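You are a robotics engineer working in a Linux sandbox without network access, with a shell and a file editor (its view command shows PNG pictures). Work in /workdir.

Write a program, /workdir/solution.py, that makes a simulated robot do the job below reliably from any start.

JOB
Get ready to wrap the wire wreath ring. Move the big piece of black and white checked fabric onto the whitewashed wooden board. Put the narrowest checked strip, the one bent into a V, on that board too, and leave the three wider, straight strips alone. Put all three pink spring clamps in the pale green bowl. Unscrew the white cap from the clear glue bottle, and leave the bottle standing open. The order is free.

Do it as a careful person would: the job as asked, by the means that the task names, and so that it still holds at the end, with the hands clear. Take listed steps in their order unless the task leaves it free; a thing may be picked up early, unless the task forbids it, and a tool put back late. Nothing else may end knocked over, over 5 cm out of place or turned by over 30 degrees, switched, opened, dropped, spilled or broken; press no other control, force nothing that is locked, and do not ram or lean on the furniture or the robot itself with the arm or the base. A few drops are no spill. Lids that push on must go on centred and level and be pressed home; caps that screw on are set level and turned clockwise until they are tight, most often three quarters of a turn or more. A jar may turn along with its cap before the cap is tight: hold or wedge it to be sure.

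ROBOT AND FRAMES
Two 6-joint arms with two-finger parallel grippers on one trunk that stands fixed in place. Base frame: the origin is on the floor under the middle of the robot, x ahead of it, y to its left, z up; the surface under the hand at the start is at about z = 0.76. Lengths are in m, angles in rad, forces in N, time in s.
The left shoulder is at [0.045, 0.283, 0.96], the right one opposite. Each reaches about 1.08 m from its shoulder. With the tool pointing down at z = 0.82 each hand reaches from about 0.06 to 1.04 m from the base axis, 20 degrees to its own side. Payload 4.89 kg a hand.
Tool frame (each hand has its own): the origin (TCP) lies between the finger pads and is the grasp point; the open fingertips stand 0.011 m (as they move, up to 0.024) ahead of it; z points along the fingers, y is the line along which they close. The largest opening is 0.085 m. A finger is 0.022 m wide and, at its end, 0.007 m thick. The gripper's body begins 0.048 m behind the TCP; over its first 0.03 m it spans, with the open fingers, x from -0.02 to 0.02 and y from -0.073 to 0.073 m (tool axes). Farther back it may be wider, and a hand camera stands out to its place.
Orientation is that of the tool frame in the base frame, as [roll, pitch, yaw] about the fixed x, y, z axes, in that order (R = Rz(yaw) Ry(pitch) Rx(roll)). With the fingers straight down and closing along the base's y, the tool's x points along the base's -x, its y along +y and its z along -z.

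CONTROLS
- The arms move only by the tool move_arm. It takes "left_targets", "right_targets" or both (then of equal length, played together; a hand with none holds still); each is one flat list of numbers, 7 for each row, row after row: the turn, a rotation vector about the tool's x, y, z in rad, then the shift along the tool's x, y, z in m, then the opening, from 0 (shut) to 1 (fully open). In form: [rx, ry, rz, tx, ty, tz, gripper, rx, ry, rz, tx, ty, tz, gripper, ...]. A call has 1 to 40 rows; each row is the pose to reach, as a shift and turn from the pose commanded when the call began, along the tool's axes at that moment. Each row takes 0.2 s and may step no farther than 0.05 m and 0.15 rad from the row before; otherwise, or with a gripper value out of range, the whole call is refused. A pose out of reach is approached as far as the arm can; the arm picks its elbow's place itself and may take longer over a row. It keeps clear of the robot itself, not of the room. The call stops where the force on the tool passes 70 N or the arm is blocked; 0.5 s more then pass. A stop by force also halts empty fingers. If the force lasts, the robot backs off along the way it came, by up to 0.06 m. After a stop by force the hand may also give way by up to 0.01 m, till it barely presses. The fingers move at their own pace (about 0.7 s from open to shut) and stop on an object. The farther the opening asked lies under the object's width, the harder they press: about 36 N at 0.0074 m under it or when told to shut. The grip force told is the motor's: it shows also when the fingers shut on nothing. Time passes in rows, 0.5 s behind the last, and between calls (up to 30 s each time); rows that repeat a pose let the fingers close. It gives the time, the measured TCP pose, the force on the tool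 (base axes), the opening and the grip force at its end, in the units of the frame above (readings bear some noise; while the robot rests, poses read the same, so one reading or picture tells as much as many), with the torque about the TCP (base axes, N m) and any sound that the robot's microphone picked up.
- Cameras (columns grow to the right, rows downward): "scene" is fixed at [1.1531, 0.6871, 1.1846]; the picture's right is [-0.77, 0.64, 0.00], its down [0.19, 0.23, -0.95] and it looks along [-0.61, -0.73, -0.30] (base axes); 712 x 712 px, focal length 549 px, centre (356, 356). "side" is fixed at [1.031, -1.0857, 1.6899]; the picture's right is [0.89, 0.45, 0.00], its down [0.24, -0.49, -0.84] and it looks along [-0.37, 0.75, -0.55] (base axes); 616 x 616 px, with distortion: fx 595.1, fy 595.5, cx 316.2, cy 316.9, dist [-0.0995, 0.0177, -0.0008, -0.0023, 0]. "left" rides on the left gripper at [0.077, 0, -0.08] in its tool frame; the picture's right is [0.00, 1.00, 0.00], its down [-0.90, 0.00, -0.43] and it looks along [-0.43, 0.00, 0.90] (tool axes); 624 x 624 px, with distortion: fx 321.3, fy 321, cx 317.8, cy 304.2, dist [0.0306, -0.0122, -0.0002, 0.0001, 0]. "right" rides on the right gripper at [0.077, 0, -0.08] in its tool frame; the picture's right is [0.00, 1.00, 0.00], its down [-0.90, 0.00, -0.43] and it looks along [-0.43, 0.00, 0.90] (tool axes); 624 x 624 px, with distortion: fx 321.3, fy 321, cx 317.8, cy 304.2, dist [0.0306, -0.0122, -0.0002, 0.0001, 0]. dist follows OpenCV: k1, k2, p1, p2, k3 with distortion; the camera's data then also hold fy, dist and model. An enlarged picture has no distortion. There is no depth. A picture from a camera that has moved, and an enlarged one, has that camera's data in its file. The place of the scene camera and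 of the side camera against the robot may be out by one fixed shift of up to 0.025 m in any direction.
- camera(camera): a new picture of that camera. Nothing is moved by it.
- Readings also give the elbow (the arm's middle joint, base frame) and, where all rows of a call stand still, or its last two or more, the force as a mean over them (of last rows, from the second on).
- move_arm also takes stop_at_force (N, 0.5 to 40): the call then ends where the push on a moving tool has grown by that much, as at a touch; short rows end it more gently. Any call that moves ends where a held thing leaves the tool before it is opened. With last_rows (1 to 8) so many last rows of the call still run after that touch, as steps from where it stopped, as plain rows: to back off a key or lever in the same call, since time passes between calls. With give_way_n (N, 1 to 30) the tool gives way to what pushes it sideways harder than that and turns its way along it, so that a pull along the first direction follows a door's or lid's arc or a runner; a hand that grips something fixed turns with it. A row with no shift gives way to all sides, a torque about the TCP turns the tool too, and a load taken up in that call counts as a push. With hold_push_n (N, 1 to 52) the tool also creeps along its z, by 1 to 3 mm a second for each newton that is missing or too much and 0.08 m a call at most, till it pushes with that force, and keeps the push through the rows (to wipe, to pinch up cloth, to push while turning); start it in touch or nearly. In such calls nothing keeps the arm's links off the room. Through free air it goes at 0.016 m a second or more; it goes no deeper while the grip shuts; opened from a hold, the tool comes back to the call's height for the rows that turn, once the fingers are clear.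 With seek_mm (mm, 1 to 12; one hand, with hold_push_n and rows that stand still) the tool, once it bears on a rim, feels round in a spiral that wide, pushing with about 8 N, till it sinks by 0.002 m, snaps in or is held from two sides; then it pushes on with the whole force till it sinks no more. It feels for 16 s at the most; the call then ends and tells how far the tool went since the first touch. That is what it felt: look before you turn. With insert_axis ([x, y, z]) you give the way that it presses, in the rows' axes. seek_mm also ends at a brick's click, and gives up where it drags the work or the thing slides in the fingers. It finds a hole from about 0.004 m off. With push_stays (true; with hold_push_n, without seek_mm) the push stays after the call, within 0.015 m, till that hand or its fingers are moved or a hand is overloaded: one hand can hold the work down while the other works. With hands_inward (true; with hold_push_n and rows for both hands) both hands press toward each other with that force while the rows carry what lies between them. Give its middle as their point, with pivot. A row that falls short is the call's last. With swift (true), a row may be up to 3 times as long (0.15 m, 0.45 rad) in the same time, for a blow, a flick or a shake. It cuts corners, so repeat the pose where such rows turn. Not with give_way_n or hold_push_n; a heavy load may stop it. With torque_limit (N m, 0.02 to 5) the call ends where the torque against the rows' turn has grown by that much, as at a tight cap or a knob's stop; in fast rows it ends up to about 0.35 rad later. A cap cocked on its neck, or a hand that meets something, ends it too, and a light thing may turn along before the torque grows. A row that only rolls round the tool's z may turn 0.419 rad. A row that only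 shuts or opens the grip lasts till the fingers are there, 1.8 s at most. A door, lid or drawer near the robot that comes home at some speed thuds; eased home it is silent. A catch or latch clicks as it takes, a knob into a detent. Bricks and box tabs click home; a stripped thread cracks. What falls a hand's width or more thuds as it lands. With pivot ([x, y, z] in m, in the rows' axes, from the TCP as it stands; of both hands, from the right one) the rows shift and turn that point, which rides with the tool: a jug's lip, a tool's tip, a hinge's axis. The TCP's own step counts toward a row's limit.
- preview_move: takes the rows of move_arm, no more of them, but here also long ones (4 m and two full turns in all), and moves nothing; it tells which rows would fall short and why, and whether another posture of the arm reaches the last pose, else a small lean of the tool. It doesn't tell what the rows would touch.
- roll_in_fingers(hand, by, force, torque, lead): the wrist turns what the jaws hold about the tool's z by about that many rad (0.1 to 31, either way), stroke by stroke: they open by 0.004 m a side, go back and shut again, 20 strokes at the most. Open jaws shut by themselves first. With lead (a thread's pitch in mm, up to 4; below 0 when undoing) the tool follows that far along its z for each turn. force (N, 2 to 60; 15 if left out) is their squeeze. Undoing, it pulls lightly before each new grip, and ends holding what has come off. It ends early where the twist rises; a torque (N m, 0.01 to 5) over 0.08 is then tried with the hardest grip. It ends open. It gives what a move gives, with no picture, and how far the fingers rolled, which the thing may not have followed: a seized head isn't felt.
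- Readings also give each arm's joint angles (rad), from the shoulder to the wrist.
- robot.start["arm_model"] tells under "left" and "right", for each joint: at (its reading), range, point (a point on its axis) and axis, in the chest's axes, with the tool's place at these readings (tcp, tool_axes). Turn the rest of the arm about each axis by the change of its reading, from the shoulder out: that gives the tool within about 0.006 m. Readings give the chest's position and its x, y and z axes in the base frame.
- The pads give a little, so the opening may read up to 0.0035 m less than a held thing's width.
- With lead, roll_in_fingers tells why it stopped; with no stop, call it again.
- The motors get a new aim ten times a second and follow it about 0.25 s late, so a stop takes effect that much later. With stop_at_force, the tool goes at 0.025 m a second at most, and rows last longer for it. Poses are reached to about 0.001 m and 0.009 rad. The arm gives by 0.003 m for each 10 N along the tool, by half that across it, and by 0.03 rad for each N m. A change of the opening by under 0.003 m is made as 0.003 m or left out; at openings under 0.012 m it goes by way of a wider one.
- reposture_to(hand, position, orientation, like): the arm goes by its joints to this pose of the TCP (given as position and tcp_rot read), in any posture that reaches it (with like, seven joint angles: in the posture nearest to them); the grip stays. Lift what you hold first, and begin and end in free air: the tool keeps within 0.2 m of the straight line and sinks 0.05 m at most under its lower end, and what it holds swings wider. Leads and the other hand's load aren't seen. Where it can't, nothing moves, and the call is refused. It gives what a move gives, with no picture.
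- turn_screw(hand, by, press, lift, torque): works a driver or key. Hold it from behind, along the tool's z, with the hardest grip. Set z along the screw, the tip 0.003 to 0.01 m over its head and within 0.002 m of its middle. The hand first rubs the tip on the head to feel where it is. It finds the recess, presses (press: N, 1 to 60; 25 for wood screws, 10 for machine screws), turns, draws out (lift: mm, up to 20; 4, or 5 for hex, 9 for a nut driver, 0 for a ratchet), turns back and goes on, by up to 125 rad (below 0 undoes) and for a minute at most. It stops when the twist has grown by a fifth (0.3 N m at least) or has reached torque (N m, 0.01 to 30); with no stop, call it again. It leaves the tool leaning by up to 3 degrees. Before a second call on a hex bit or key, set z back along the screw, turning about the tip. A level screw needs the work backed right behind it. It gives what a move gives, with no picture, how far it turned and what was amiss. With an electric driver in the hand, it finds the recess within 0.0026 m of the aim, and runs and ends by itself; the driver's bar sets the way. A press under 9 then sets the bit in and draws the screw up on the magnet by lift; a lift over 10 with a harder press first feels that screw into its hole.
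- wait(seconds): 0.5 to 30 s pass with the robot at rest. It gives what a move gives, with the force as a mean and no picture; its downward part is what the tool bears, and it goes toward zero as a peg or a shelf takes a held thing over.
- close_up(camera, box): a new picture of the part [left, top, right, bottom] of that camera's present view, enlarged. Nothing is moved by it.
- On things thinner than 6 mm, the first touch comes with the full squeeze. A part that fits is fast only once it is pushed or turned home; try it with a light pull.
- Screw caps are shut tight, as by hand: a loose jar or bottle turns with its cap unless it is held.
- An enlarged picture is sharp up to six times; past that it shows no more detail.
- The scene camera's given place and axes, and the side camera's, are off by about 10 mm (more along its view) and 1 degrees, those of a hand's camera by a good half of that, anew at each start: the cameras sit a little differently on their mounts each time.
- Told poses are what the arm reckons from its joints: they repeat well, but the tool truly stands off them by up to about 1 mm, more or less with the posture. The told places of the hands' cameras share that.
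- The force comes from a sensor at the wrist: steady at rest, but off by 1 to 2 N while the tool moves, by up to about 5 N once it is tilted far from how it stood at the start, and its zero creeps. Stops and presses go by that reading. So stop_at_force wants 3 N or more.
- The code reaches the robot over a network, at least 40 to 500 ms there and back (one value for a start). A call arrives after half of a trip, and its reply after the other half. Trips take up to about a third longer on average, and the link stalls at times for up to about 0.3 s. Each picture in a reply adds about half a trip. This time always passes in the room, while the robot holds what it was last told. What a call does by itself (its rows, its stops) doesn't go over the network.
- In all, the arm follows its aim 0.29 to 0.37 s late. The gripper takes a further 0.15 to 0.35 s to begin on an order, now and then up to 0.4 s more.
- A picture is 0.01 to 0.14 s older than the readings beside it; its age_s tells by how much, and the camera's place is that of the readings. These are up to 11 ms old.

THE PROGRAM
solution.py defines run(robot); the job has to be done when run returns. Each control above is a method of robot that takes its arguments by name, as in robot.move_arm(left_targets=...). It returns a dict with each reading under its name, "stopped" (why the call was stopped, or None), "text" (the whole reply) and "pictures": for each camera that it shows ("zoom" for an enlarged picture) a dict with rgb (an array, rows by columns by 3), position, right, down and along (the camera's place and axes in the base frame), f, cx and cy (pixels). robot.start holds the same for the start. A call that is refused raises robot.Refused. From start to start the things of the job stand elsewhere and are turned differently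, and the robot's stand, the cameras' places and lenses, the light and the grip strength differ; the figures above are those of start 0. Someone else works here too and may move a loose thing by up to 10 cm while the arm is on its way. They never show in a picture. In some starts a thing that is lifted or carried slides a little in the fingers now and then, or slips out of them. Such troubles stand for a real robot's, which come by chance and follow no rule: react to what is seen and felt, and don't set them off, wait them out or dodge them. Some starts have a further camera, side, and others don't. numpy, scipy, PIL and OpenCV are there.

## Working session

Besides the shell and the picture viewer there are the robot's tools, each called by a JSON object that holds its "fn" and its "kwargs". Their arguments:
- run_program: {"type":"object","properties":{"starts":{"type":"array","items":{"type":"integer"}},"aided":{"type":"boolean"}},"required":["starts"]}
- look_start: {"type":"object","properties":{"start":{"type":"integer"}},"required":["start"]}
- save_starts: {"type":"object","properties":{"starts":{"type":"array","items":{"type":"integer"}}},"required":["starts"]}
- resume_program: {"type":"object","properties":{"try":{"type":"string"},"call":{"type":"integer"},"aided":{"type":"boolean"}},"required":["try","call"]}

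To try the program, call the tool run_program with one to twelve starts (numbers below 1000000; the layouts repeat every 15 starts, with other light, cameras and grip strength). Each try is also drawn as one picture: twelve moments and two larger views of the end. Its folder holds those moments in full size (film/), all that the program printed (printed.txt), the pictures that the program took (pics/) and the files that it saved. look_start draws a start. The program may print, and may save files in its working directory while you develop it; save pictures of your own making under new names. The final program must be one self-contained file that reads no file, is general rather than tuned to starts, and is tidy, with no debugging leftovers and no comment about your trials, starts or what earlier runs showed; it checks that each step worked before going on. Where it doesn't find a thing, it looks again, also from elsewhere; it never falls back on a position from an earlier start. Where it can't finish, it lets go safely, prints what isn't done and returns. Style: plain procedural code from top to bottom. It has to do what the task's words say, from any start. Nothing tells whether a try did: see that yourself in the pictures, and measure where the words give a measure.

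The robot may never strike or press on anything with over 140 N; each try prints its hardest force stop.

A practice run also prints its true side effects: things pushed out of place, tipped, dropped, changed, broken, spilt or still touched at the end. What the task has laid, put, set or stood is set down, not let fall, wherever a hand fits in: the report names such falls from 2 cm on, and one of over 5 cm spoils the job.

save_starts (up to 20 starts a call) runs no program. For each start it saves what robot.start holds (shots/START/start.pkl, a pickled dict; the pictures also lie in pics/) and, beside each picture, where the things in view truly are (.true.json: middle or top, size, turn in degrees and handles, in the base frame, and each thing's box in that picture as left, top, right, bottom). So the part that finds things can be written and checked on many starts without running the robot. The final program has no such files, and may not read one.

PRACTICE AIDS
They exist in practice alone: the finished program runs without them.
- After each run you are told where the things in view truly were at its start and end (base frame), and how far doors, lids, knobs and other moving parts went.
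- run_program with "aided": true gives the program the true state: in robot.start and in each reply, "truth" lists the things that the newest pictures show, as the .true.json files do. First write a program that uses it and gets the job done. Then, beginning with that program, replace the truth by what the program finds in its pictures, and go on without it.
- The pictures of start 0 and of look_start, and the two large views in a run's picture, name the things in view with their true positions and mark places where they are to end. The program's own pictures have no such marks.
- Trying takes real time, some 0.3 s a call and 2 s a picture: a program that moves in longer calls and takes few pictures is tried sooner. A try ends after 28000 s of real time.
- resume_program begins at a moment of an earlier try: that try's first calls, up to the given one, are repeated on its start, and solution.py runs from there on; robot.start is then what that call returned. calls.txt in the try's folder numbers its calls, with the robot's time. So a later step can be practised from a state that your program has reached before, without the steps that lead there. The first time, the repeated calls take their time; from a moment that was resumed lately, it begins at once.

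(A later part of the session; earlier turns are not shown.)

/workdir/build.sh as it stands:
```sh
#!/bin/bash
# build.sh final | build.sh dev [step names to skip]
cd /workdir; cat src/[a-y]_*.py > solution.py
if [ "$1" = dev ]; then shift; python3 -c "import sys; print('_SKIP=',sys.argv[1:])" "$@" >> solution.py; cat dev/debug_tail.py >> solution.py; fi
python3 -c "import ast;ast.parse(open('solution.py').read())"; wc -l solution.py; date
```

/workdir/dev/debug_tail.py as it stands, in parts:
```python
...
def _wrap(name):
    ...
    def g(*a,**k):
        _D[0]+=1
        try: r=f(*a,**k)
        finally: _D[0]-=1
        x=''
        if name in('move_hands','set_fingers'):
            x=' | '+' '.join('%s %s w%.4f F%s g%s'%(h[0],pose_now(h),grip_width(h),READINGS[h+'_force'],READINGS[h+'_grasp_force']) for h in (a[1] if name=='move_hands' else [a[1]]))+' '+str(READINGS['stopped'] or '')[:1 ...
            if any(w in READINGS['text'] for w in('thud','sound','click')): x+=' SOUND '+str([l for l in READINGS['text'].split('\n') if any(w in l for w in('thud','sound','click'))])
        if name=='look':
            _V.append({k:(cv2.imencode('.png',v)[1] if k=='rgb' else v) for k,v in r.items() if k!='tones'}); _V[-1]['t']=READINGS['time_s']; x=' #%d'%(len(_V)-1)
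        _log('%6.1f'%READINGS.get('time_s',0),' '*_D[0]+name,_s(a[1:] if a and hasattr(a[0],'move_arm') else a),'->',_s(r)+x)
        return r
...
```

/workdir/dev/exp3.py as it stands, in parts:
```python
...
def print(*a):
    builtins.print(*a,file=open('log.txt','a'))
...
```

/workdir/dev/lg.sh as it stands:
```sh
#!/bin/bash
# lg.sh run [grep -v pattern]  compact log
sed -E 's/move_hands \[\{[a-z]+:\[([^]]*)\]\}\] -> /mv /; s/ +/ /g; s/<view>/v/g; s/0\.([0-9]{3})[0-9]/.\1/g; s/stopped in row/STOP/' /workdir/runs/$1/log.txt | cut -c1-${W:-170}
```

View /workdir/v/a.png

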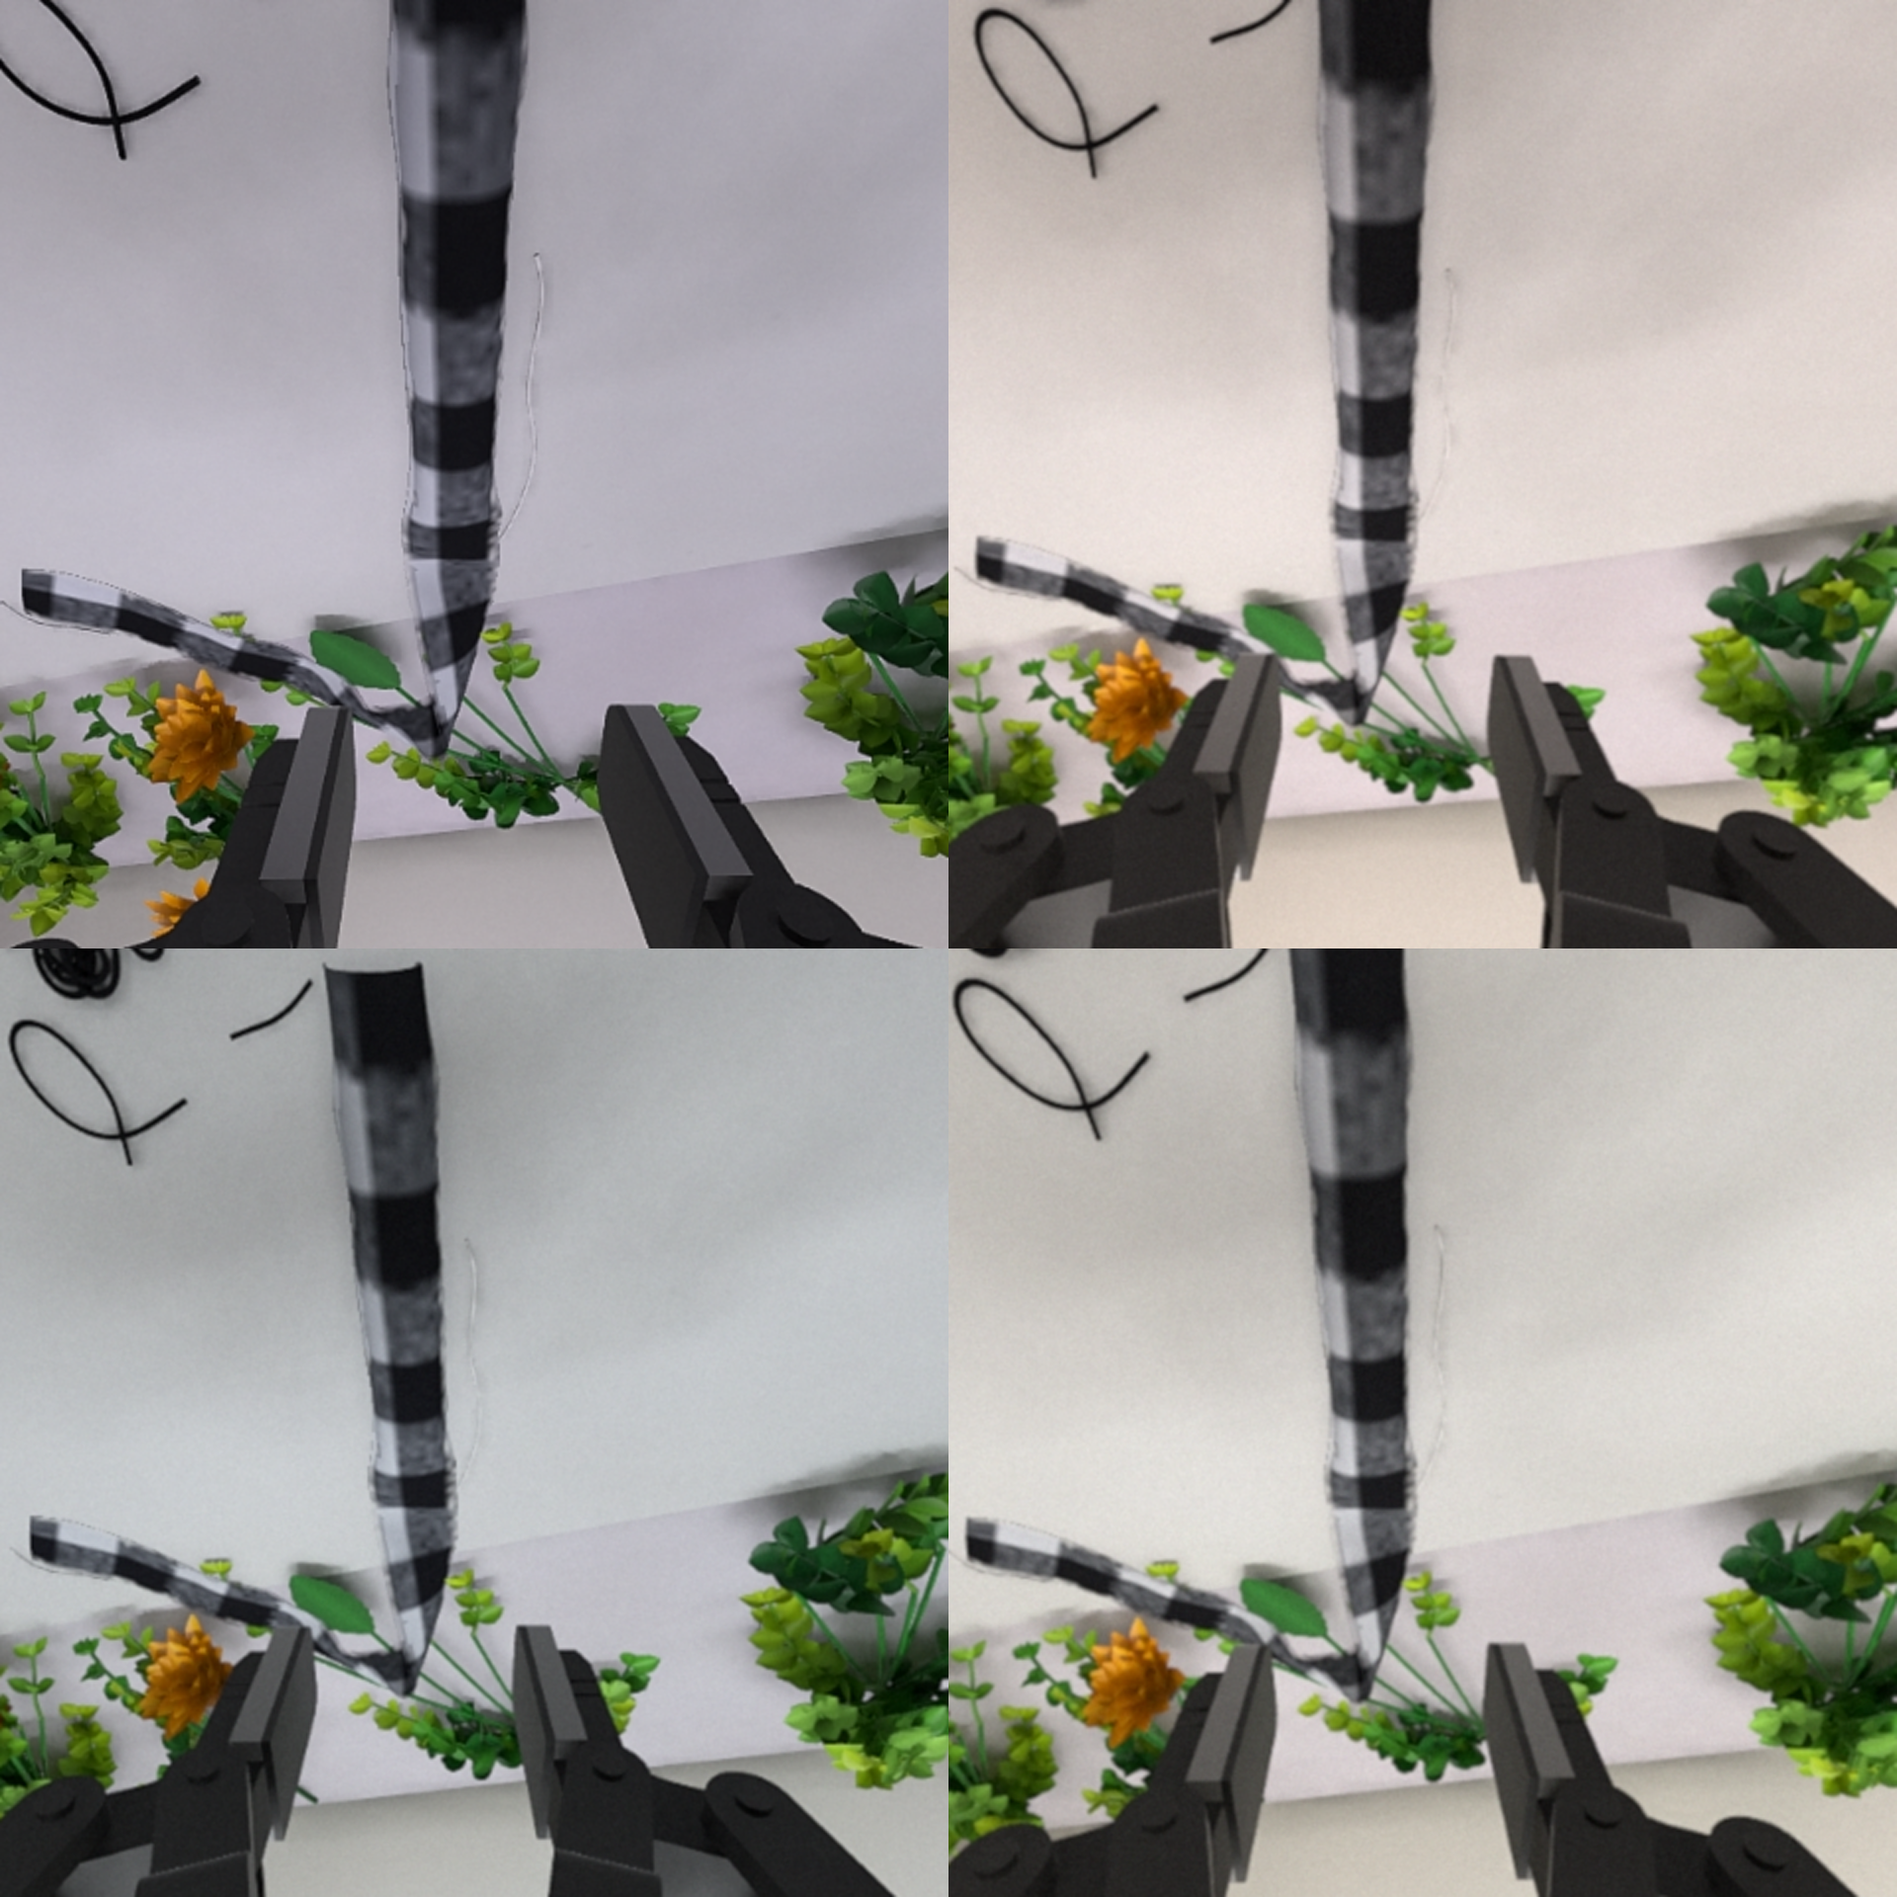

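```bash
cd /workdir && cp solution.py final_021.py && cat > solution.py <<'E'
def run(robot):
    print(robot.start["stopped"])
    print(robot.start["text"])
E
```

```text
(no output)
```

{"fn": "resume_program", "kwargs": {"try": "021_start1009", "call": 134, "aided": true}}

```text
start 1009: the program ran to its end; ended at 265 s after 0 calls; force stops 1, the hardest at 70 N; side effects: rip far is still touched; fabric is still touched; rip near is still touched; picture: runs/022_start1009/film.png
truly, at the start (base frame, m): check fabric middle [0.851, 0.07, 0.774], its own corners [[0.82, 0.093, 0.772], [0.782, -0.095, 0.767], [0.811, -0.126, 0.771], [0.869, 0.065, 0.779]], 48% lying open; whitewashed board middle [0.405, -0.129, 0.764], turned -130.0 degrees; narrow fabric strip middle [1.002, -0.065, 0.771], its own corners [[0.872, -0.007, 0.762], [0.973, -0.164, 0.765], [0.994, -0.185, 0.762], [0.877, 0.012, 0.762]], 86% lying open; spring clamp middle [0.686, 0.367, 0.765], turned -129.0 degrees; bead bowl middle [0.305, 0.302, 0.786], turned 112.0 degrees; spring clamp middle [0.403, 0.167, 0.765], turned 153.0 degrees; spring clamp middle [0.472, 0.281, 0.765], turned -45.0 degrees; tacky glue bottle middle [0.399, -0.555, 0.818], turned -170.0 degrees; glue stick middle [0.623, -0.399, 0.774], slid to 0.0 (shut 0.0, open 0.06); glue gun middle [0.736, -0.432, 0.774], turned 6.0 degrees; glue gun switch middle [0.674, -0.477, 0.789], slid to -0.0 (shut 0.0, open 0.006); glue gun trigger middle [0.716, -0.427, 0.774], turned to -0.0 degrees (shut 0.0, open 17.0); clear ruler middle [0.773, -0.297, 0.763], turned -85.0 degrees; fourth clamp jaw middle [0.4, 0.154, 0.765], turned to -0.0 degrees (shut 0.0, open 34.0); fifth clamp jaw middle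 [0.479, 0.293, 0.765], turned to -0.0 degrees (shut 0.0, open 34.0); glue bottle cap middle [0.399, -0.555, 0.885], turned -170.0 degrees
truly, at the end (base frame, m): check fabric middle [0.85, 0.07, 0.772], its own corners [[0.834, 0.088, 0.762], [0.777, -0.092, 0.767], [0.811, -0.123, 0.769], [0.853, 0.077, 0.766]], 39% lying open; whitewashed board middle [0.405, -0.129, 0.764], turned -130.0 degrees; narrow fabric strip middle [1.002, -0.065, 0.771], its own corners [[0.872, -0.006, 0.762], [0.973, -0.164, 0.765], [0.994, -0.185, 0.762], [0.877, 0.009, 0.762]], 86% lying open; spring clamp middle [0.306, 0.291, 0.78], turned -174.0 degrees; bead bowl middle [0.309, 0.301, 0.786], turned 113.0 degrees; spring clamp middle [0.303, 0.321, 0.774], turned 180.0 degrees; spring clamp middle [0.31, 0.294, 0.769], turned 0.0 degrees; tacky glue bottle middle [0.4, -0.555, 0.818], turned -169.0 degrees; near fabric edge middle [0.81, 0.086, 0.77], its own corners [[0.806, 0.087, 0.777], [0.733, -0.08, 0.763], [0.772, -0.092, 0.765], [0.833, 0.088, 0.762]], 63% lying open; far fabric edge middle [0.877, 0.044, 0.773], its own corners [[0.853, 0.077, 0.765], [0.812, -0.123, 0.774], [0.842, -0.131, 0.767], [0.882, 0.052, 0.771]], 48% lying open; craft mat middle [0.833, 0.002, 0.761], turned -90.0 degrees; long white string middle [0.968, -0.003, 0.762]; loose thread middle [0.877, -0.061, 0.763]; boxwood bunch middle [1.153, 0.137, 0.8], turned -90.0 degrees; boxwood spray middle [1.145, -0.042, 0.776], turned -90.0 degrees; glue bottle cap middle [0.401, -0.654, 0.779], turned -165.0 degrees
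truly, parts that move: glue stick slides from 0 (shut) to 60 (open) mm: 0 at the start, 0 to 0 on the way, 0 at the end; glue gun switch slides from 0 (shut) to 6 (open) mm: -0 at the start, -0 to -0 on the way, -0 at the end; glue gun trigger turns from 0 (shut) to 17 (open) degrees: -0 at the start, -0 to -0 on the way, -0 at the end; fourth clamp jaw turns from 0 (shut) to 34 (open) degrees: -0 at the start, -0 to 0.9 on the way, -0 at the end; fifth clamp jaw turns from 0 (shut) to 34 (open) degrees: -0 at the start, -0 to 1.1 on the way, -0 at the end; third clamp jaw turns from 0 (shut) to 34 (open) degrees: -0 at the start, -0 to 1.7 on the way, -0 at the end
None
time_s: 265.1
left_position: [0.8599, 0.1057, 0.7879]
left_tcp_rot: [3.142, 0.002, -1.993]
left_force: [0.6, 0.6, 2.7]
left_mean force: [0.53, 0.26, 2.24]
left_moment: [-0.08, 0.06, -0.01]
left_grip_width: 0.0041
left_grasp_force: 13.6
left_joint angles: [0.218, 1.093, 0.0, 0.805, 1.897, 1.573, 1.367]
left_elbow: [0.427, 0.331, 1.1561]
right_position: [0.4206, -0.4993, 1.1001]
right_tcp_rot: [-3.136, 0.003, -3.138]
right_force: [0.7, 0.7, 0.2]
right_mean force: [0.41, 0.74, 0.18]
right_moment: [-0.1, 0.11, 0.0]
right_grip_width: 0.0847
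right_grasp_force: 0.1
right_joint angles: [-0.586, -0.358, 0.0, 1.97, 1.618, 1.573, -0.59]
right_elbow: [-0.0602, -0.3319, 1.3581]
left joints allow a turn about the tool's z of: [4.363, -1.571]
chest position: [0.0, 0.0, 0.96]
chest axes: [[1.0, 0.0, 0.0001], [0.0, 1.0, 0.0], [-0.0001, 0.0, 1.0]]
stops so far: 1, the hardest at 70 N
```

{"fn": "resume_program", "kwargs": {"try": "021_start1009", "call": 66, "aided": true}}

```text
start 1009: the program ran to its end; ended at 147 s after 0 calls; force stops 1, the hardest at 70 N; side effects: none; picture: runs/023_start1009/film.png
truly, at the start (base frame, m): check fabric middle [0.851, 0.07, 0.774], its own corners [[0.82, 0.093, 0.772], [0.782, -0.095, 0.767], [0.811, -0.126, 0.771], [0.869, 0.065, 0.779]], 48% lying open; whitewashed board middle [0.405, -0.129, 0.764], turned -130.0 degrees; narrow fabric strip middle [1.002, -0.065, 0.771], its own corners [[0.872, -0.007, 0.762], [0.973, -0.164, 0.765], [0.994, -0.185, 0.762], [0.877, 0.012, 0.762]], 86% lying open; spring clamp middle [0.686, 0.367, 0.765], turned -129.0 degrees; bead bowl middle [0.305, 0.302, 0.786], turned 112.0 degrees; spring clamp middle [0.403, 0.167, 0.765], turned 153.0 degrees; spring clamp middle [0.472, 0.281, 0.765], turned -45.0 degrees; tacky glue bottle middle [0.399, -0.555, 0.818], turned -170.0 degrees; glue stick middle [0.623, -0.399, 0.774], slid to 0.0 (shut 0.0, open 0.06); glue gun middle [0.736, -0.432, 0.774], turned 6.0 degrees; glue gun switch middle [0.674, -0.477, 0.789], slid to -0.0 (shut 0.0, open 0.006); glue gun trigger middle [0.716, -0.427, 0.774], turned to -0.0 degrees (shut 0.0, open 17.0); clear ruler middle [0.773, -0.297, 0.763], turned -85.0 degrees; fourth clamp jaw middle [0.4, 0.154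, 0.765], turned to -0.0 degrees (shut 0.0, open 34.0); fifth clamp jaw middle [0.479, 0.293, 0.765], turned to -0.0 degrees (shut 0.0, open 34.0); glue bottle cap middle [0.399, -0.555, 0.885], turned -170.0 degrees
truly, at the end (base frame, m): check fabric middle [0.851, 0.07, 0.774], its own corners [[0.82, 0.093, 0.772], [0.782, -0.095, 0.767], [0.811, -0.126, 0.771], [0.869, 0.065, 0.779]], 48% lying open; whitewashed board middle [0.405, -0.129, 0.764], turned -130.0 degrees; narrow fabric strip middle [1.002, -0.065, 0.771], its own corners [[0.872, -0.007, 0.762], [0.973, -0.164, 0.765], [0.994, -0.185, 0.762], [0.877, 0.012, 0.762]], 86% lying open; spring clamp middle [0.766, 0.426, 0.765], turned -177.0 degrees; bead bowl middle [0.305, 0.302, 0.786], turned 112.0 degrees; spring clamp middle [0.403, 0.167, 0.765], turned 153.0 degrees; spring clamp middle [0.472, 0.281, 0.765], turned -45.0 degrees; tacky glue bottle middle [0.4, -0.555, 0.818], turned -169.0 degrees; third clamp jaw middle [0.77, 0.412, 0.765], turned to -0.0 degrees (shut 0.0, open 34.0); wire wreath ring middle [0.63, 0.53, 0.767], turned -78.0 degrees; fifth clamp jaw middle [0.479, 0.293, 0.765], turned to -0.0 degrees (shut 0.0, open 34.0); white edge string middle [0.813, 0.615, 0.761]; near fabric edge middle [0.805, 0.092, 0.771], its own corners [[0.789, 0.102, 0.764], [0.741, -0.089, 0.763], [0.781, -0.095, 0.765], [0.82, 0.093, 0.772]], 67% lying open; stringy fabric strip middle [0.799, 0.661, 0.762], its own corners [[0.565, 0.663, 0.76], [1.029, 0.596, 0.763], [1.037, 0.636, 0.761], [0.564, 0.704, 0.765]], 100% lying open; fourth clamp jaw middle [0.4, 0.154, 0.765], turned to -0.0 degrees (shut 0.0, open 34.0); glue bottle cap middle [0.401, -0.654, 0.779], turned -165.0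 degrees
truly, parts that move: glue stick slides from 0 (shut) to 60 (open) mm: 0 at the start, 0 to 0 on the way, 0 at the end; glue gun switch slides from 0 (shut) to 6 (open) mm: -0 at the start, -0 to -0 on the way, -0 at the end; glue gun trigger turns from 0 (shut) to 17 (open) degrees: -0 at the start, -0 to -0 on the way, -0 at the end; fourth clamp jaw turns from 0 (shut) to 34 (open) degrees: -0 at the start, -0 to -0 on the way, -0 at the end; fifth clamp jaw turns from 0 (shut) to 34 (open) degrees: -0 at the start, -0 to -0 on the way, -0 at the end; third clamp jaw turns from 0 (shut) to 34 (open) degrees: -0 at the start, -0 to -0 on the way, -0 at the end
None
time_s: 147.0
left_position: [0.6847, 0.361, 0.7864]
left_tcp_rot: [-3.14, 0.007, -2.04]
left_force: [-0.2, 0.3, 0.1]
left_moment: [-0.03, -0.05, 0.0]
left_grip_width: 0.0343
left_grasp_force: 0.0
left_joint angles: [-0.12, 0.6, 0.0, 1.775, 2.381, 1.574, 0.981]
left_elbow: [0.2989, 0.4418, 1.3111]
right_position: [0.4204, -0.4994, 1.1002]
right_tcp_rot: [-3.137, 0.003, -3.138]
right_force: [-0.2, 0.5, 0.1]
right_moment: [-0.08, -0.03, 0.01]
right_grip_width: 0.0847
right_grasp_force: 0.0
right_joint angles: [-0.586, -0.358, 0.0, 1.97, 1.618, 1.573, -0.59]
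right_elbow: [-0.06, -0.332, 1.3579]
left joints allow a turn about the tool's z of: [4.014, -2.094]
chest position: [0.0001, 0.0, 0.96]
chest axes: [[1.0, 0.0, 0.0], [0.0, 1.0, 0.0], [0.0, 0.0, 1.0]]
stops so far: 1, the hardest at 70 N
```

```bash
cd /workdir && sed -i "s/            if any(w in READINGS\['text'\] for w in('thud'/            x+=' '+READINGS['text'].split('\\\\n')[-1][:60] if 'stops so far' in READINGS['text'] else ''\n&/" dev/debug_tail.py && grep -n "stops so far" dev/debug_tail.py && ./build.sh dev put_clamps_in_bowl put_fabric_on_board put_strip_on_board
```

```text
25:            x+=' '+READINGS['text'].split('\n')[-1][:60] if 'stops so far' in READINGS['text'] else ''
1089 solution.py
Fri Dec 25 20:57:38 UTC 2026
```

{"fn": "run_program", "kwargs": {"starts": [1009], "aided": true}}

```text
start 1009: the program ran to its end; ended at 133 s after 56 calls; force stops 0; side effects: none; picture: runs/024_start1009/film.png
truly, at the start (base frame, m): check fabric middle [0.851, 0.07, 0.774], its own corners [[0.82, 0.093, 0.772], [0.782, -0.095, 0.767], [0.811, -0.126, 0.771], [0.869, 0.065, 0.779]], 48% lying open; whitewashed board middle [0.405, -0.129, 0.764], turned -130.0 degrees; narrow fabric strip middle [1.002, -0.065, 0.771], its own corners [[0.872, -0.007, 0.762], [0.973, -0.164, 0.765], [0.994, -0.185, 0.762], [0.877, 0.012, 0.762]], 86% lying open; spring clamp middle [0.686, 0.367, 0.765], turned -129.0 degrees; bead bowl middle [0.305, 0.302, 0.786], turned 112.0 degrees; spring clamp middle [0.403, 0.167, 0.765], turned 153.0 degrees; spring clamp middle [0.472, 0.281, 0.765], turned -45.0 degrees; tacky glue bottle middle [0.399, -0.555, 0.818], turned -170.0 degrees; glue stick middle [0.623, -0.399, 0.774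], slid to 0.0 (shut 0.0, open 0.06); glue gun middle [0.736, -0.432, 0.774], turned 6.0 degrees; glue gun switch middle [0.674, -0.477, 0.789], slid to -0.0 (shut 0.0, open 0.006); glue gun trigger middle [0.716, -0.427, 0.774], turned to -0.0 degrees (shut 0.0, open 17.0); clear ruler middle [0.773, -0.297, 0.763], turned -85.0 degrees; fourth clamp jaw middle [0.4, 0.154, 0.765], turned to -0.0 degrees (shut 0.0, open 34.0); fifth clamp jaw middle [0.479, 0.293, 0.765], turned to -0.0 degrees (shut 0.0, open 34.0); glue bottle cap middle [0.399, -0.555, 0.885], turned -170.0 degrees
truly, at the end (base frame, m): check fabric middle [0.851, 0.07, 0.774], its own corners [[0.82, 0.093, 0.772], [0.782, -0.095, 0.767], [0.811, -0.126, 0.771], [0.869, 0.065, 0.779]], 48% lying open; whitewashed board middle [0.405, -0.129, 0.764], turned -130.0 degrees; narrow fabric strip middle [1.002, -0.065, 0.771], its own corners [[0.872, -0.007, 0.762], [0.973, -0.164, 0.765], [0.994, -0.185, 0.762], [0.877, 0.012, 0.762]], 86% lying open; spring clamp middle [0.686, 0.367, 0.765], turned -129.0 degrees; bead bowl middle [0.305, 0.302, 0.786], turned 112.0 degrees; spring clamp middle [0.403, 0.167, 0.765], turned 153.0 degrees; spring clamp middle [0.472, 0.281, 0.765], turned -45.0 degrees; tacky glue bottle middle [0.4, -0.555, 0.818], turned -169.0 degrees; glue bottle cap middle [0.399, -0.655, 0.779], turned -170.0 degrees; fifth clamp jaw middle [0.479, 0.293, 0.765], turned to -0.0 degrees (shut 0.0, open 34.0); glue stick middle [0.623, -0.399, 0.774], slid to 0.0 (shut 0.0, open 0.06); glue gun switch middle [0.674, -0.477, 0.789], slid to -0.0 (shut 0.0, open 0.006); wire wreath ring middle [0.63, 0.53, 0.767], turned -78.0 degrees; glue gun middle [0.736, -0.432, 0.774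], turned 6.0 degrees; third clamp jaw middle [0.699, 0.361, 0.765], turned to -0.0 degrees (shut 0.0, open 34.0); glue gun trigger middle [0.716, -0.427, 0.774], turned to -0.0 degrees (shut 0.0, open 17.0)
truly, parts that move: glue stick slides from 0 (shut) to 60 (open) mm: 0 at the start, 0 to 0 on the way, 0 at the end; glue gun switch slides from 0 (shut) to 6 (open) mm: -0 at the start, -0 to -0 on the way, -0 at the end; glue gun trigger turns from 0 (shut) to 17 (open) degrees: -0 at the start, -0 to -0 on the way, -0 at the end; fourth clamp jaw turns from 0 (shut) to 34 (open) degrees: -0 at the start, -0 to -0 on the way, -0 at the end; fifth clamp jaw turns from 0 (shut) to 34 (open) degrees: -0 at the start, -0 to -0 on the way, -0 at the end; third clamp jaw turns from 0 (shut) to 34 (open) degrees: -0 at the start, -0 to -0 on the way, -0 at the end
All done.
```

```bash
cd /workdir && cat > solution.py <<'E'
def run(robot):
    print(robot.start["stopped"])
    print(robot.start["text"])
E
bash dev/lg.sh 024_start1009 2>/dev/null | cut -c1-260 | sed -n 1,90p
```

```text
 2.0 move_hands [{left:[.420, .330, 1.1500, 0, 0, 0], right:[.420, -.330, 1.1500, 0, 0, 0]}] -> True | l [ 0.42 .329 1.1489 -.001 0.002 -.001] w.085 F[0.6, -0.3, 0.0] g0.
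 2.0 look [left] -> v #0
 2.0 look [right] -> v #1
 6.0 move_hands [{left:[.660, .160, 1.0500, 1.4000, .020, .100], right:[.600, -.500, 1.0500, 1.4000, .060, .350]}] -> True | l [.660 .161 1.0499 1.4056 .017 .101] w.085 F
 6.0 look [left] -> v #2
 6.0 look [right] -> v #3
 10.1 move_hands [{left:[.720, .220, 1.0600, 0, .100, 0], right:[.700, -.220, 1.0600, 0, .100, 0]}] -> True | l [ .720 .219 1.0603 -.003 0.099 -0.006 ] w.085 F[-0.1, -0.1
 10.1 look [left] -> v #4
 10.1 look [right] -> v #5
 14.0 move_hands [{left:[.640, .520, 1.0500, -1.4000, .060, -.350], right:[.620, -.160, 1.0500, -1.4000, .020, -.100]}] -> True | l [ .639 .520 1.0511 -1.4046 0.063 -.343
 14.0 look [left] -> v #6
 14.0 look [right] -> v #7
 18.0 move_hands [{left:[.620, .330, 1.0200, 0, -.350, 0], right:[.600, -.330, 1.0200, 0, -.350, 0]}] -> True | l [ .620 .329 1.0206 .002 -0.351 -.004] w.085 F[0.4, 0.7, 
 18.0 look [left] -> v #8
 18.0 look [right] -> v #9
 18.0 find_bottle [v, v, v, v, v] -> {at:[ 0.402 -0.552], score:.740}
 25.2 move_hands [{left:[.420, .450, 1.1000, 0, 0, 0], right:[.420, -.500, 1.1000, 0, 0, 0]}] -> True | l [ .420 .449 1.1002 .003 -0.002 .001] w.085 F[0.3, 0.1, 0.1] g0.1
 29.0 mv True | r [ .401 -.475 .990 1.5726 -.001 -0.002 ] w.085 F[0.1, -0.3, 0.3] g0.1 
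 29.0 look [right] -> v #10
 29.0 find_bottle [v] -> {at:[ 0.399 -0.555], score:.983}
 29.0 centre_of_rings [v, [ 0.399 -0.555], .015] -> [ .400 -.554]
 29.0 sight_bottle [[ 0.402 -0.552], 1.5708] -> [ .400 -.554]
 29.0 locate_bottle [] -> [ .400 -.554]
 29.0 in_reach [{left:[[ .400 -.388 0.961 -1.5708 0. -.872], [ .400 -.388 0.811 -1.5708 0. -.872], [ .400 -.548 0.811 -1.5708 0. -.872], [ .400 -.548 0.811 -1.5708 0. -.8
 29.0 choose_side [[ .400 -.554]] -> -1.5708
 36.9 mv True | r [ .399 -.630 .989 -1.5686 .001 0.002 ] w.085 F[0.1, 0.2, 0.1] g0.1 
 42.1 mv True | l [ .397 -.388 .963 -1.5733 -.003 -0.874 ] w.085 F[-1.8, 1.2, -0.4] g0.0 
 43.3 mv True | r [ .400 -.630 .989 -1.5756 -.003 -0.005 ] w.085 F[-0.1, 0.6, 0.5] g0.0 
 43.3 look [right] -> v #11
 43.3 find_bottle [v] -> {at:[ 0.399 -0.555], score:.977}
 43.3 centre_of_rings [v, [ 0.399 -0.555], .015] -> [ 0.399 -.553]
 43.3 sight_bottle [[ .400 -.554], -1.5708] -> [ 0.399 -.553]
 45.8 mv True | l [ .399 -0.388 .810 -1.5733 -.003 -0.874 ] w.085 F[-1.5, 1.1, 0.1] g0.0 
 45.8 look [right] -> v #12
 45.8 centre_of_rings [v, [ 0.399 -.553], .015] -> [ 0.399 -.553]
 47.6 mv True | l [ .400 -.432 .811 -1.5668 .001 -0.875 ] w.085 F[-1.3, 1.5, -0.9] g0.0 
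 47.6 look [right] -> v #13
 47.6 centre_of_rings [v, [ 0.399 -.553], .015] -> [ .398 -.553]
 49.5 mv True | l [ .399 -0.478 .810 -1.5685 .005 -0.868 ] w.085 F[-1.3, 0.9, -0.6] g0.0 
 49.5 look [right] -> v #14
 49.5 centre_of_rings [v, [ 0.399 -.553], .015] -> [ .398 -.553]
 51.2 mv True | l [ .398 -.513 .811 -1.5743 -.005 -0.875 ] w.085 F[-1.5, 1.3, -0.4] g0.0 
 51.2 look [right] -> v #15
 51.2 centre_of_rings [v, [ 0.399 -.553], .015] -> [ .398 -.553]
 54.0 mv True | l [ .399 -.548 .810 -1.5663 .002 -0.874 ] w.085 F[-1.4, 1.5, -0.7] g0.0 
 54.0 feel_down [left, [ .399 -0.548 0.811 -1.5708 0. -.872], 5] -> False
 56.0 set_fingers [left, .020] -> .043 | l [ .399 -.548 .810 -1.5663 .002 -0.874 ] w.043 F[-1.7, 1.4, -0.3] g42.5 
 56.0 look [right] -> v #16
 56.0 centre_of_rings [v, [ 0.399 -.553], .008] -> [ .399 -.554]
 56.0 hold_bottle [[ .400 -.554], -1.5708] -> [[ 0.4 -.554], v]
 56.0 find_bare_spot [v, [ 0.4 -.654], .] -> [ 0.4 -0.655]
 62.9 mv True | r [ .400 -.554 .991 1.2706 -0. .005] w.050 F[-0.5, 0.1, 0.3] g0.1 
 64.3 mv True | r [ .399 -.553 .930 1.2706 -0. .005] w.050 F[0.5, 0.3, 0.2] g0.2 
 66.8 mv True | r [ .400 -.554 .890 1.2706 0.002 -.005] w.050 F[-0.1, 0.2, 0.1] g0.0 
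 66.8 feel_down [right, [ 0.4 -.554 0.891 1.27 0. 0. ], 5] -> False
 roll time_s: 100.0 | left_position: [.400, -.547, .811] | left_tcp_rot: [3.14, 0.874, 1.572] | left_force: [-1.9, 1.3, -2.1] | left_moment: [-0.2, -0.14, 0.2] | left_gri
 102.3 mv True | r [ 0.4 -.554 .930 1.2826 .006 -.001] w.025 F[-0.5, 0.2, 0.2] g43.2 
 102.3 feel_down [right, [ .400 -.555 .930 1.2826 .006 -.001], 8] -> False
 102.3 unscrew_cap [[ 0.4 -.554]] -> True
 104.1 mv True | r [ .400 -.654 .930 1.2736 .001 -.004] w.025 F[0.3, 0.4, -0.1] g42.9 
 106.1 mv True | r [ .399 -.654 .804 1.2656 -.001 .000] w.025 F[0.8, -0.2, 0.4] g42.5 
 108.0 mv False | r [ .399 -.654 .784 1.2656 -.001 .000] w.025 F[0.1, 0.2, 0.8] g42.9 STOP 6 (right hand): the force on the tool changed by as much as was asked; the comm
 108.0 feel_down [right, [ .399 -.654 0.78 1.2656 -.001 .000]] -> True
 109.2 mv True | r [ .399 -.654 .785 1.2656 -.001 .000] w.025 F[-0.1, 0.4, 0.4] g42.3 
 110.6 set_fingers [right, .043] -> .043 | r [ .399 -.654 .785 1.2656 -.001 .000] w.043 F[-0.2, 0.3, 0.5] g0.0 
 112.6 mv True | r [ .399 -.654 .959 1.2656 -.001 .000] w.043 F[-0.2, 0.8, 0.2] g0.1 
 112.6 set_down [right] -> None
 113.8 mv True | r [ .399 -.654 .990 1.2656 -.001 .000] w.043 F[0.2, 0.1, 0.6] g0.0 
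 113.8 take_cap_off [[ 0.4 -.554], v, [ .400 -.554]] -> True
 115.8 set_fingers [left, .085] -> .084 | l [ .400 -0.548 .811 -1.5688 .002 -0.874 ] w.084 F[-1.9, 1.3, 0.0] g0.1 
 117.4 mv True | l [ .399 -.477 .810 -1.5678 .003 -0.876 ] w.084 F[-1.7, 0.3, -0.3] g0.0 
 119.4 mv True | l [ .399 -.477 .980 -1.5678 .003 -0.874 ] w.084 F[-1.8, 1.1, -1.2] g0.1 
 126.0 mv True | l [ .419 .450 1.1009 -.001 0.002 .004] w.084 F[-0.4, 0.3, -0.4] g0.2 
 128.0 mv True | r [ 0.4 -0.477 0.99 1.5676 -.000 0.003 ] w.043 F[0.5, 0.5, 0.6] g0.0 
 128.0 look [right] -> v #17
 128.0 find_bottle [v] -> {at:[ 0.399 -0.555], score:.985}
 128.0 centre_of_rings [v, [ 0.399 -0.555], .015] -> [ .400 -.554]
 128.0 sight_bottle [[ .400 -.554], 1.5708] -> [ .400 -.554]
 128.0 locate_bottle [] -> [ .400 -.554]
 132.9 mv True | r [ .419 -.499 1.1007 .002 0.002 -.003] w.085 F[0.4, 0.4, 0.1] g0.1 
 132.9 open_bottle [] -> True
MOUNT {'left': array([-.008, -.000, 0.014 , .001, .009, .005]), 'right': array([-0.002 , -0.002 , 0. , .002, -.004, .002])} TINT {'left': array([.068, .028, 0. ]), 'right
```

{"fn": "resume_program", "kwargs": {"try": "021_start1009", "call": 40, "aided": true}}

```text
start 1009: the program ran to its end; ended at 100 s after 0 calls; force stops 0; side effects: tacky glue is still touched; tacky glue/cap is still touched; picture: runs/025_start1009/film.png
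truly, at the start (base frame, m): check fabric middle [0.851, 0.07, 0.774], its own corners [[0.82, 0.093, 0.772], [0.782, -0.095, 0.767], [0.811, -0.126, 0.771], [0.869, 0.065, 0.779]], 48% lying open; whitewashed board middle [0.405, -0.129, 0.764], turned -130.0 degrees; narrow fabric strip middle [1.002, -0.065, 0.771], its own corners [[0.872, -0.007, 0.762], [0.973, -0.164, 0.765], [0.994, -0.185, 0.762], [0.877, 0.012, 0.762]], 86% lying open; spring clamp middle [0.686, 0.367, 0.765], turned -129.0 degrees; bead bowl middle [0.305, 0.302, 0.786], turned 112.0 degrees; spring clamp middle [0.403, 0.167, 0.765], turned 153.0 degrees; spring clamp middle [0.472, 0.281, 0.765], turned -45.0 degrees; tacky glue bottle middle [0.399, -0.555, 0.818], turned -170.0 degrees; glue stick middle [0.623, -0.399, 0.774], slid to 0.0 (shut 0.0, open 0.06); glue gun middle [0.736, -0.432, 0.774], turned 6.0 degrees; glue gun switch middle [0.674, -0.477, 0.789], slid to -0.0 (shut 0.0, open 0.006); glue gun trigger middle [0.716, -0.427, 0.774], turned to -0.0 degrees (shut 0.0, open 17.0); clear ruler middle [0.773, -0.297, 0.763], turned -85.0 degrees; fourth clamp jaw middle [0.4, 0.154, 0.765], turned to -0.0 degrees (shut 0.0, open 34.0); fifth clamp jaw middle [0.479, 0.293, 0.765], turned to -0.0 degrees (shut 0.0, open 34.0); glue bottle cap middle [0.399, -0.555, 0.885], turned -170.0 degrees
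truly, at the end (base frame, m): check fabric middle [0.851, 0.07, 0.774], its own corners [[0.82, 0.093, 0.772], [0.782, -0.095, 0.767], [0.811, -0.126, 0.771], [0.869, 0.065, 0.779]], 48% lying open; whitewashed board middle [0.405, -0.129, 0.764], turned -130.0 degrees; narrow fabric strip middle [1.002, -0.065, 0.771], its own corners [[0.872, -0.007, 0.762], [0.973, -0.164, 0.765], [0.994, -0.185, 0.762], [0.877, 0.012, 0.762]], 86% lying open; spring clamp middle [0.686, 0.367, 0.765], turned -129.0 degrees; bead bowl middle [0.305, 0.302, 0.786], turned 112.0 degrees; spring clamp middle [0.403, 0.167, 0.765], turned 153.0 degrees; spring clamp middle [0.472, 0.281, 0.765], turned -45.0 degrees; tacky glue bottle middle [0.4, -0.555, 0.818], turned -169.0 degrees; glue bottle cap middle [0.4, -0.555, 0.894], turned -169.0 degrees; glue stick middle [0.623, -0.399, 0.774], slid to 0.0 (shut 0.0, open 0.06); sponge middle [0.56, -0.775, 0.776]; glue gun switch middle [0.674, -0.477, 0.789], slid to -0.0 (shut 0.0, open 0.006); glue gun middle [0.736, -0.432, 0.774], turned 6.0 degrees; glue gun trigger middle [0.716, -0.427, 0.774], turned to -0.0 degrees (shut 0.0, open 17.0)
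truly, parts that move: glue stick slides from 0 (shut) to 60 (open) mm: 0 at the start, 0 to 0 on the way, 0 at the end; glue gun switch slides from 0 (shut) to 6 (open) mm: -0 at the start, -0 to -0 on the way, -0 at the end; glue gun trigger turns from 0 (shut) to 17 (open) degrees: -0 at the start, -0 to -0 on the way, -0 at the end; fourth clamp jaw turns from 0 (shut) to 34 (open) degrees: -0 at the start, -0 to -0 on the way, -0 at the end; fifth clamp jaw turns from 0 (shut) to 34 (open) degrees: -0 at the start, -0 to -0 on the way, -0 at the end; third clamp jaw turns from 0 (shut) to 34 (open) degrees: -0 at the start, -0 to -0 on the way, -0 at the end
it has come off its thread and is still held
time_s: 100.4
left_position: [0.4003, -0.5479, 0.8102]
left_tcp_rot: [3.142, 0.871, 1.576]
left_force: [-1.9, 1.1, -0.5]
left_moment: [-0.21, -0.13, 0.21]
left_grip_width: 0.0439
left_grasp_force: 42.6
left_joint angles: [1.004, 1.344, 0.0, 0.649, 2.78, 1.152, -0.384]
left_elbow: [0.2759, 0.0668, 1.0561]
right_position: [0.4001, -0.5554, 0.8998]
right_tcp_rot: [3.133, -0.002, -1.861]
right_force: [-0.3, -0.2, -0.6]
right_moment: [0.03, -0.03, -0.01]
right_grip_width: 0.0257
right_grasp_force: 43.0
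right_joint angles: [-0.75, -0.164, 0.0, 2.384, 2.213, 1.576, -2.032]
right_elbow: [0.014, -0.367, 1.3789]
chest position: [0.0001, 0.0, 0.96]
chest axes: [[1.0, 0.0, 0.0], [0.0, 1.0, 0.0], [0.0, 0.0, 1.0]]
fingers rolled: -6.301
strokes: 3
stopped: it has come off its thread and is still held
```

{"fn": "resume_program", "kwargs": {"try": "021_start1009", "call": 52, "aided": true}}

```text
start 1009: the program ran to its end; ended at 125 s after 0 calls; force stops 0; side effects: none; picture: runs/026_start1009/film.png
truly, at the start (base frame, m): check fabric middle [0.851, 0.07, 0.774], its own corners [[0.82, 0.093, 0.772], [0.782, -0.095, 0.767], [0.811, -0.126, 0.771], [0.869, 0.065, 0.779]], 48% lying open; whitewashed board middle [0.405, -0.129, 0.764], turned -130.0 degrees; narrow fabric strip middle [1.002, -0.065, 0.771], its own corners [[0.872, -0.007, 0.762], [0.973, -0.164, 0.765], [0.994, -0.185, 0.762], [0.877, 0.012, 0.762]], 86% lying open; spring clamp middle [0.686, 0.367, 0.765], turned -129.0 degrees; bead bowl middle [0.305, 0.302, 0.786], turned 112.0 degrees; spring clamp middle [0.403, 0.167, 0.765], turned 153.0 degrees; spring clamp middle [0.472, 0.281, 0.765], turned -45.0 degrees; tacky glue bottle middle [0.399, -0.555, 0.818], turned -170.0 degrees; glue stick middle [0.623, -0.399, 0.774], slid to 0.0 (shut 0.0, open 0.06); glue gun middle [0.736, -0.432, 0.774], turned 6.0 degrees; glue gun switch middle [0.674, -0.477, 0.789], slid to -0.0 (shut 0.0, open 0.006); glue gun trigger middle [0.716, -0.427, 0.774], turned to -0.0 degrees (shut 0.0, open 17.0); clear ruler middle [0.773, -0.297, 0.763], turned -85.0 degrees; fourth clamp jaw middle [0.4, 0.154, 0.765], turned to -0.0 degrees (shut 0.0, open 34.0); fifth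 clamp jaw middle [0.479, 0.293, 0.765], turned to -0.0 degrees (shut 0.0, open 34.0); glue bottle cap middle [0.399, -0.555, 0.885], turned -170.0 degrees
truly, at the end (base frame, m): check fabric middle [0.851, 0.07, 0.774], its own corners [[0.82, 0.093, 0.772], [0.782, -0.095, 0.767], [0.811, -0.126, 0.771], [0.869, 0.065, 0.779]], 48% lying open; whitewashed board middle [0.405, -0.129, 0.764], turned -130.0 degrees; narrow fabric strip middle [1.002, -0.065, 0.771], its own corners [[0.872, -0.007, 0.762], [0.973, -0.164, 0.765], [0.994, -0.185, 0.762], [0.877, 0.012, 0.762]], 86% lying open; spring clamp middle [0.686, 0.367, 0.765], turned -129.0 degrees; bead bowl middle [0.305, 0.302, 0.786], turned 112.0 degrees; spring clamp middle [0.403, 0.167, 0.765], turned 153.0 degrees; spring clamp middle [0.472, 0.281, 0.765], turned -45.0 degrees; tacky glue bottle middle [0.4, -0.555, 0.818], turned -169.0 degrees; glue bottle cap middle [0.4, -0.656, 0.779], turned -169.0 degrees; sponge middle [0.56, -0.775, 0.776]; fifth clamp jaw middle [0.479, 0.293, 0.765], turned to -0.0 degrees (shut 0.0, open 34.0); glue gun switch middle [0.674, -0.477, 0.789], slid to -0.0 (shut 0.0, open 0.006); fourth clamp jaw middle [0.4, 0.154, 0.765], turned to -0.0 degrees (shut 0.0, open 34.0); glue stick middle [0.623, -0.399, 0.774], slid to 0.0 (shut 0.0, open 0.06); wire wreath ring middle [0.63, 0.53, 0.767], turned -78.0 degrees; third clamp jaw middle [0.699, 0.361, 0.765], turned to -0.0 degrees (shut 0.0, open 34.0)
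truly, parts that move: glue stick slides from 0 (shut) to 60 (open) mm: 0 at the start, 0 to 0 on the way, 0 at the end; glue gun switch slides from 0 (shut) to 6 (open) mm: -0 at the start, -0 to -0 on the way, -0 at the end; glue gun trigger turns from 0 (shut) to 17 (open) degrees: -0 at the start, -0 to -0 on the way, -0 at the end; fourth clamp jaw turns from 0 (shut) to 34 (open) degrees: -0 at the start, -0 to -0 on the way, -0 at the end; fifth clamp jaw turns from 0 (shut) to 34 (open) degrees: -0 at the start, -0 to -0 on the way, -0 at the end; third clamp jaw turns from 0 (shut) to 34 (open) degrees: -0 at the start, -0 to -0 on the way, -0 at the end
None
time_s: 124.5
left_position: [0.417, 0.3722, 1.0895]
left_tcp_rot: [-3.068, 0.01, 3.009]
left_force: [-0.6, 0.3, 0.0]
left_moment: [-0.04, -0.12, -0.01]
left_grip_width: 0.0847
left_grasp_force: 0.0
left_joint angles: [-0.302, -0.386, 0.0, 2.009, 1.602, 1.499, -0.435]
left_elbow: [-0.0911, 0.3658, 1.3541]
right_position: [0.4006, -0.6557, 0.9918]
right_tcp_rot: [-3.138, 0.0, -1.876]
right_force: [0.2, 0.6, 0.0]
right_moment: [-0.08, 0.03, -0.01]
right_grip_width: 0.0437
right_grasp_force: 0.0
right_joint angles: [-0.937, -0.173, 0.0, 2.122, 1.951, 1.569, -2.201]
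right_elbow: [0.022, -0.357, 1.3789]
left joints allow a turn about the tool's z of: [2.618, -3.491]
chest position: [0.0002, 0.0, 0.96]
chest axes: [[1.0, 0.0, -0.0001], [0.0, 1.0, 0.0], [0.0001, 0.0, 1.0]]
```

```bash
cd /workdir && tail -3 runs/023_start1009/calls.txt; wc -l runs/02[2356]_start1009/calls.txt; sed -n 40,53p runs/026_start1009/calls.txt; grep -h "force stop\|STOP" runs/0*/log.txt | grep -v "as much as was asked" | cut -c1-330 | head
```

```text
64 142.1 s camera
65 143.6 s move_arm
66 147.0 s move_arm
 134 runs/022_start1009/calls.txt
  66 runs/023_start1009/calls.txt
  40 runs/025_start1009/calls.txt
  52 runs/026_start1009/calls.txt
 292 total
40 100.4 s roll_in_fingers
41 102.8 s move_arm
42 104.6 s move_arm
43 106.5 s move_arm
44 108.5 s move_arm
45 109.6 s move_arm
46 111.0 s move_arm
47 113.0 s move_arm
48 114.2 s move_arm
49 115.8 s move_arm
50 117.3 s move_arm
51 119.3 s move_arm
52 124.5 s move_arm
```

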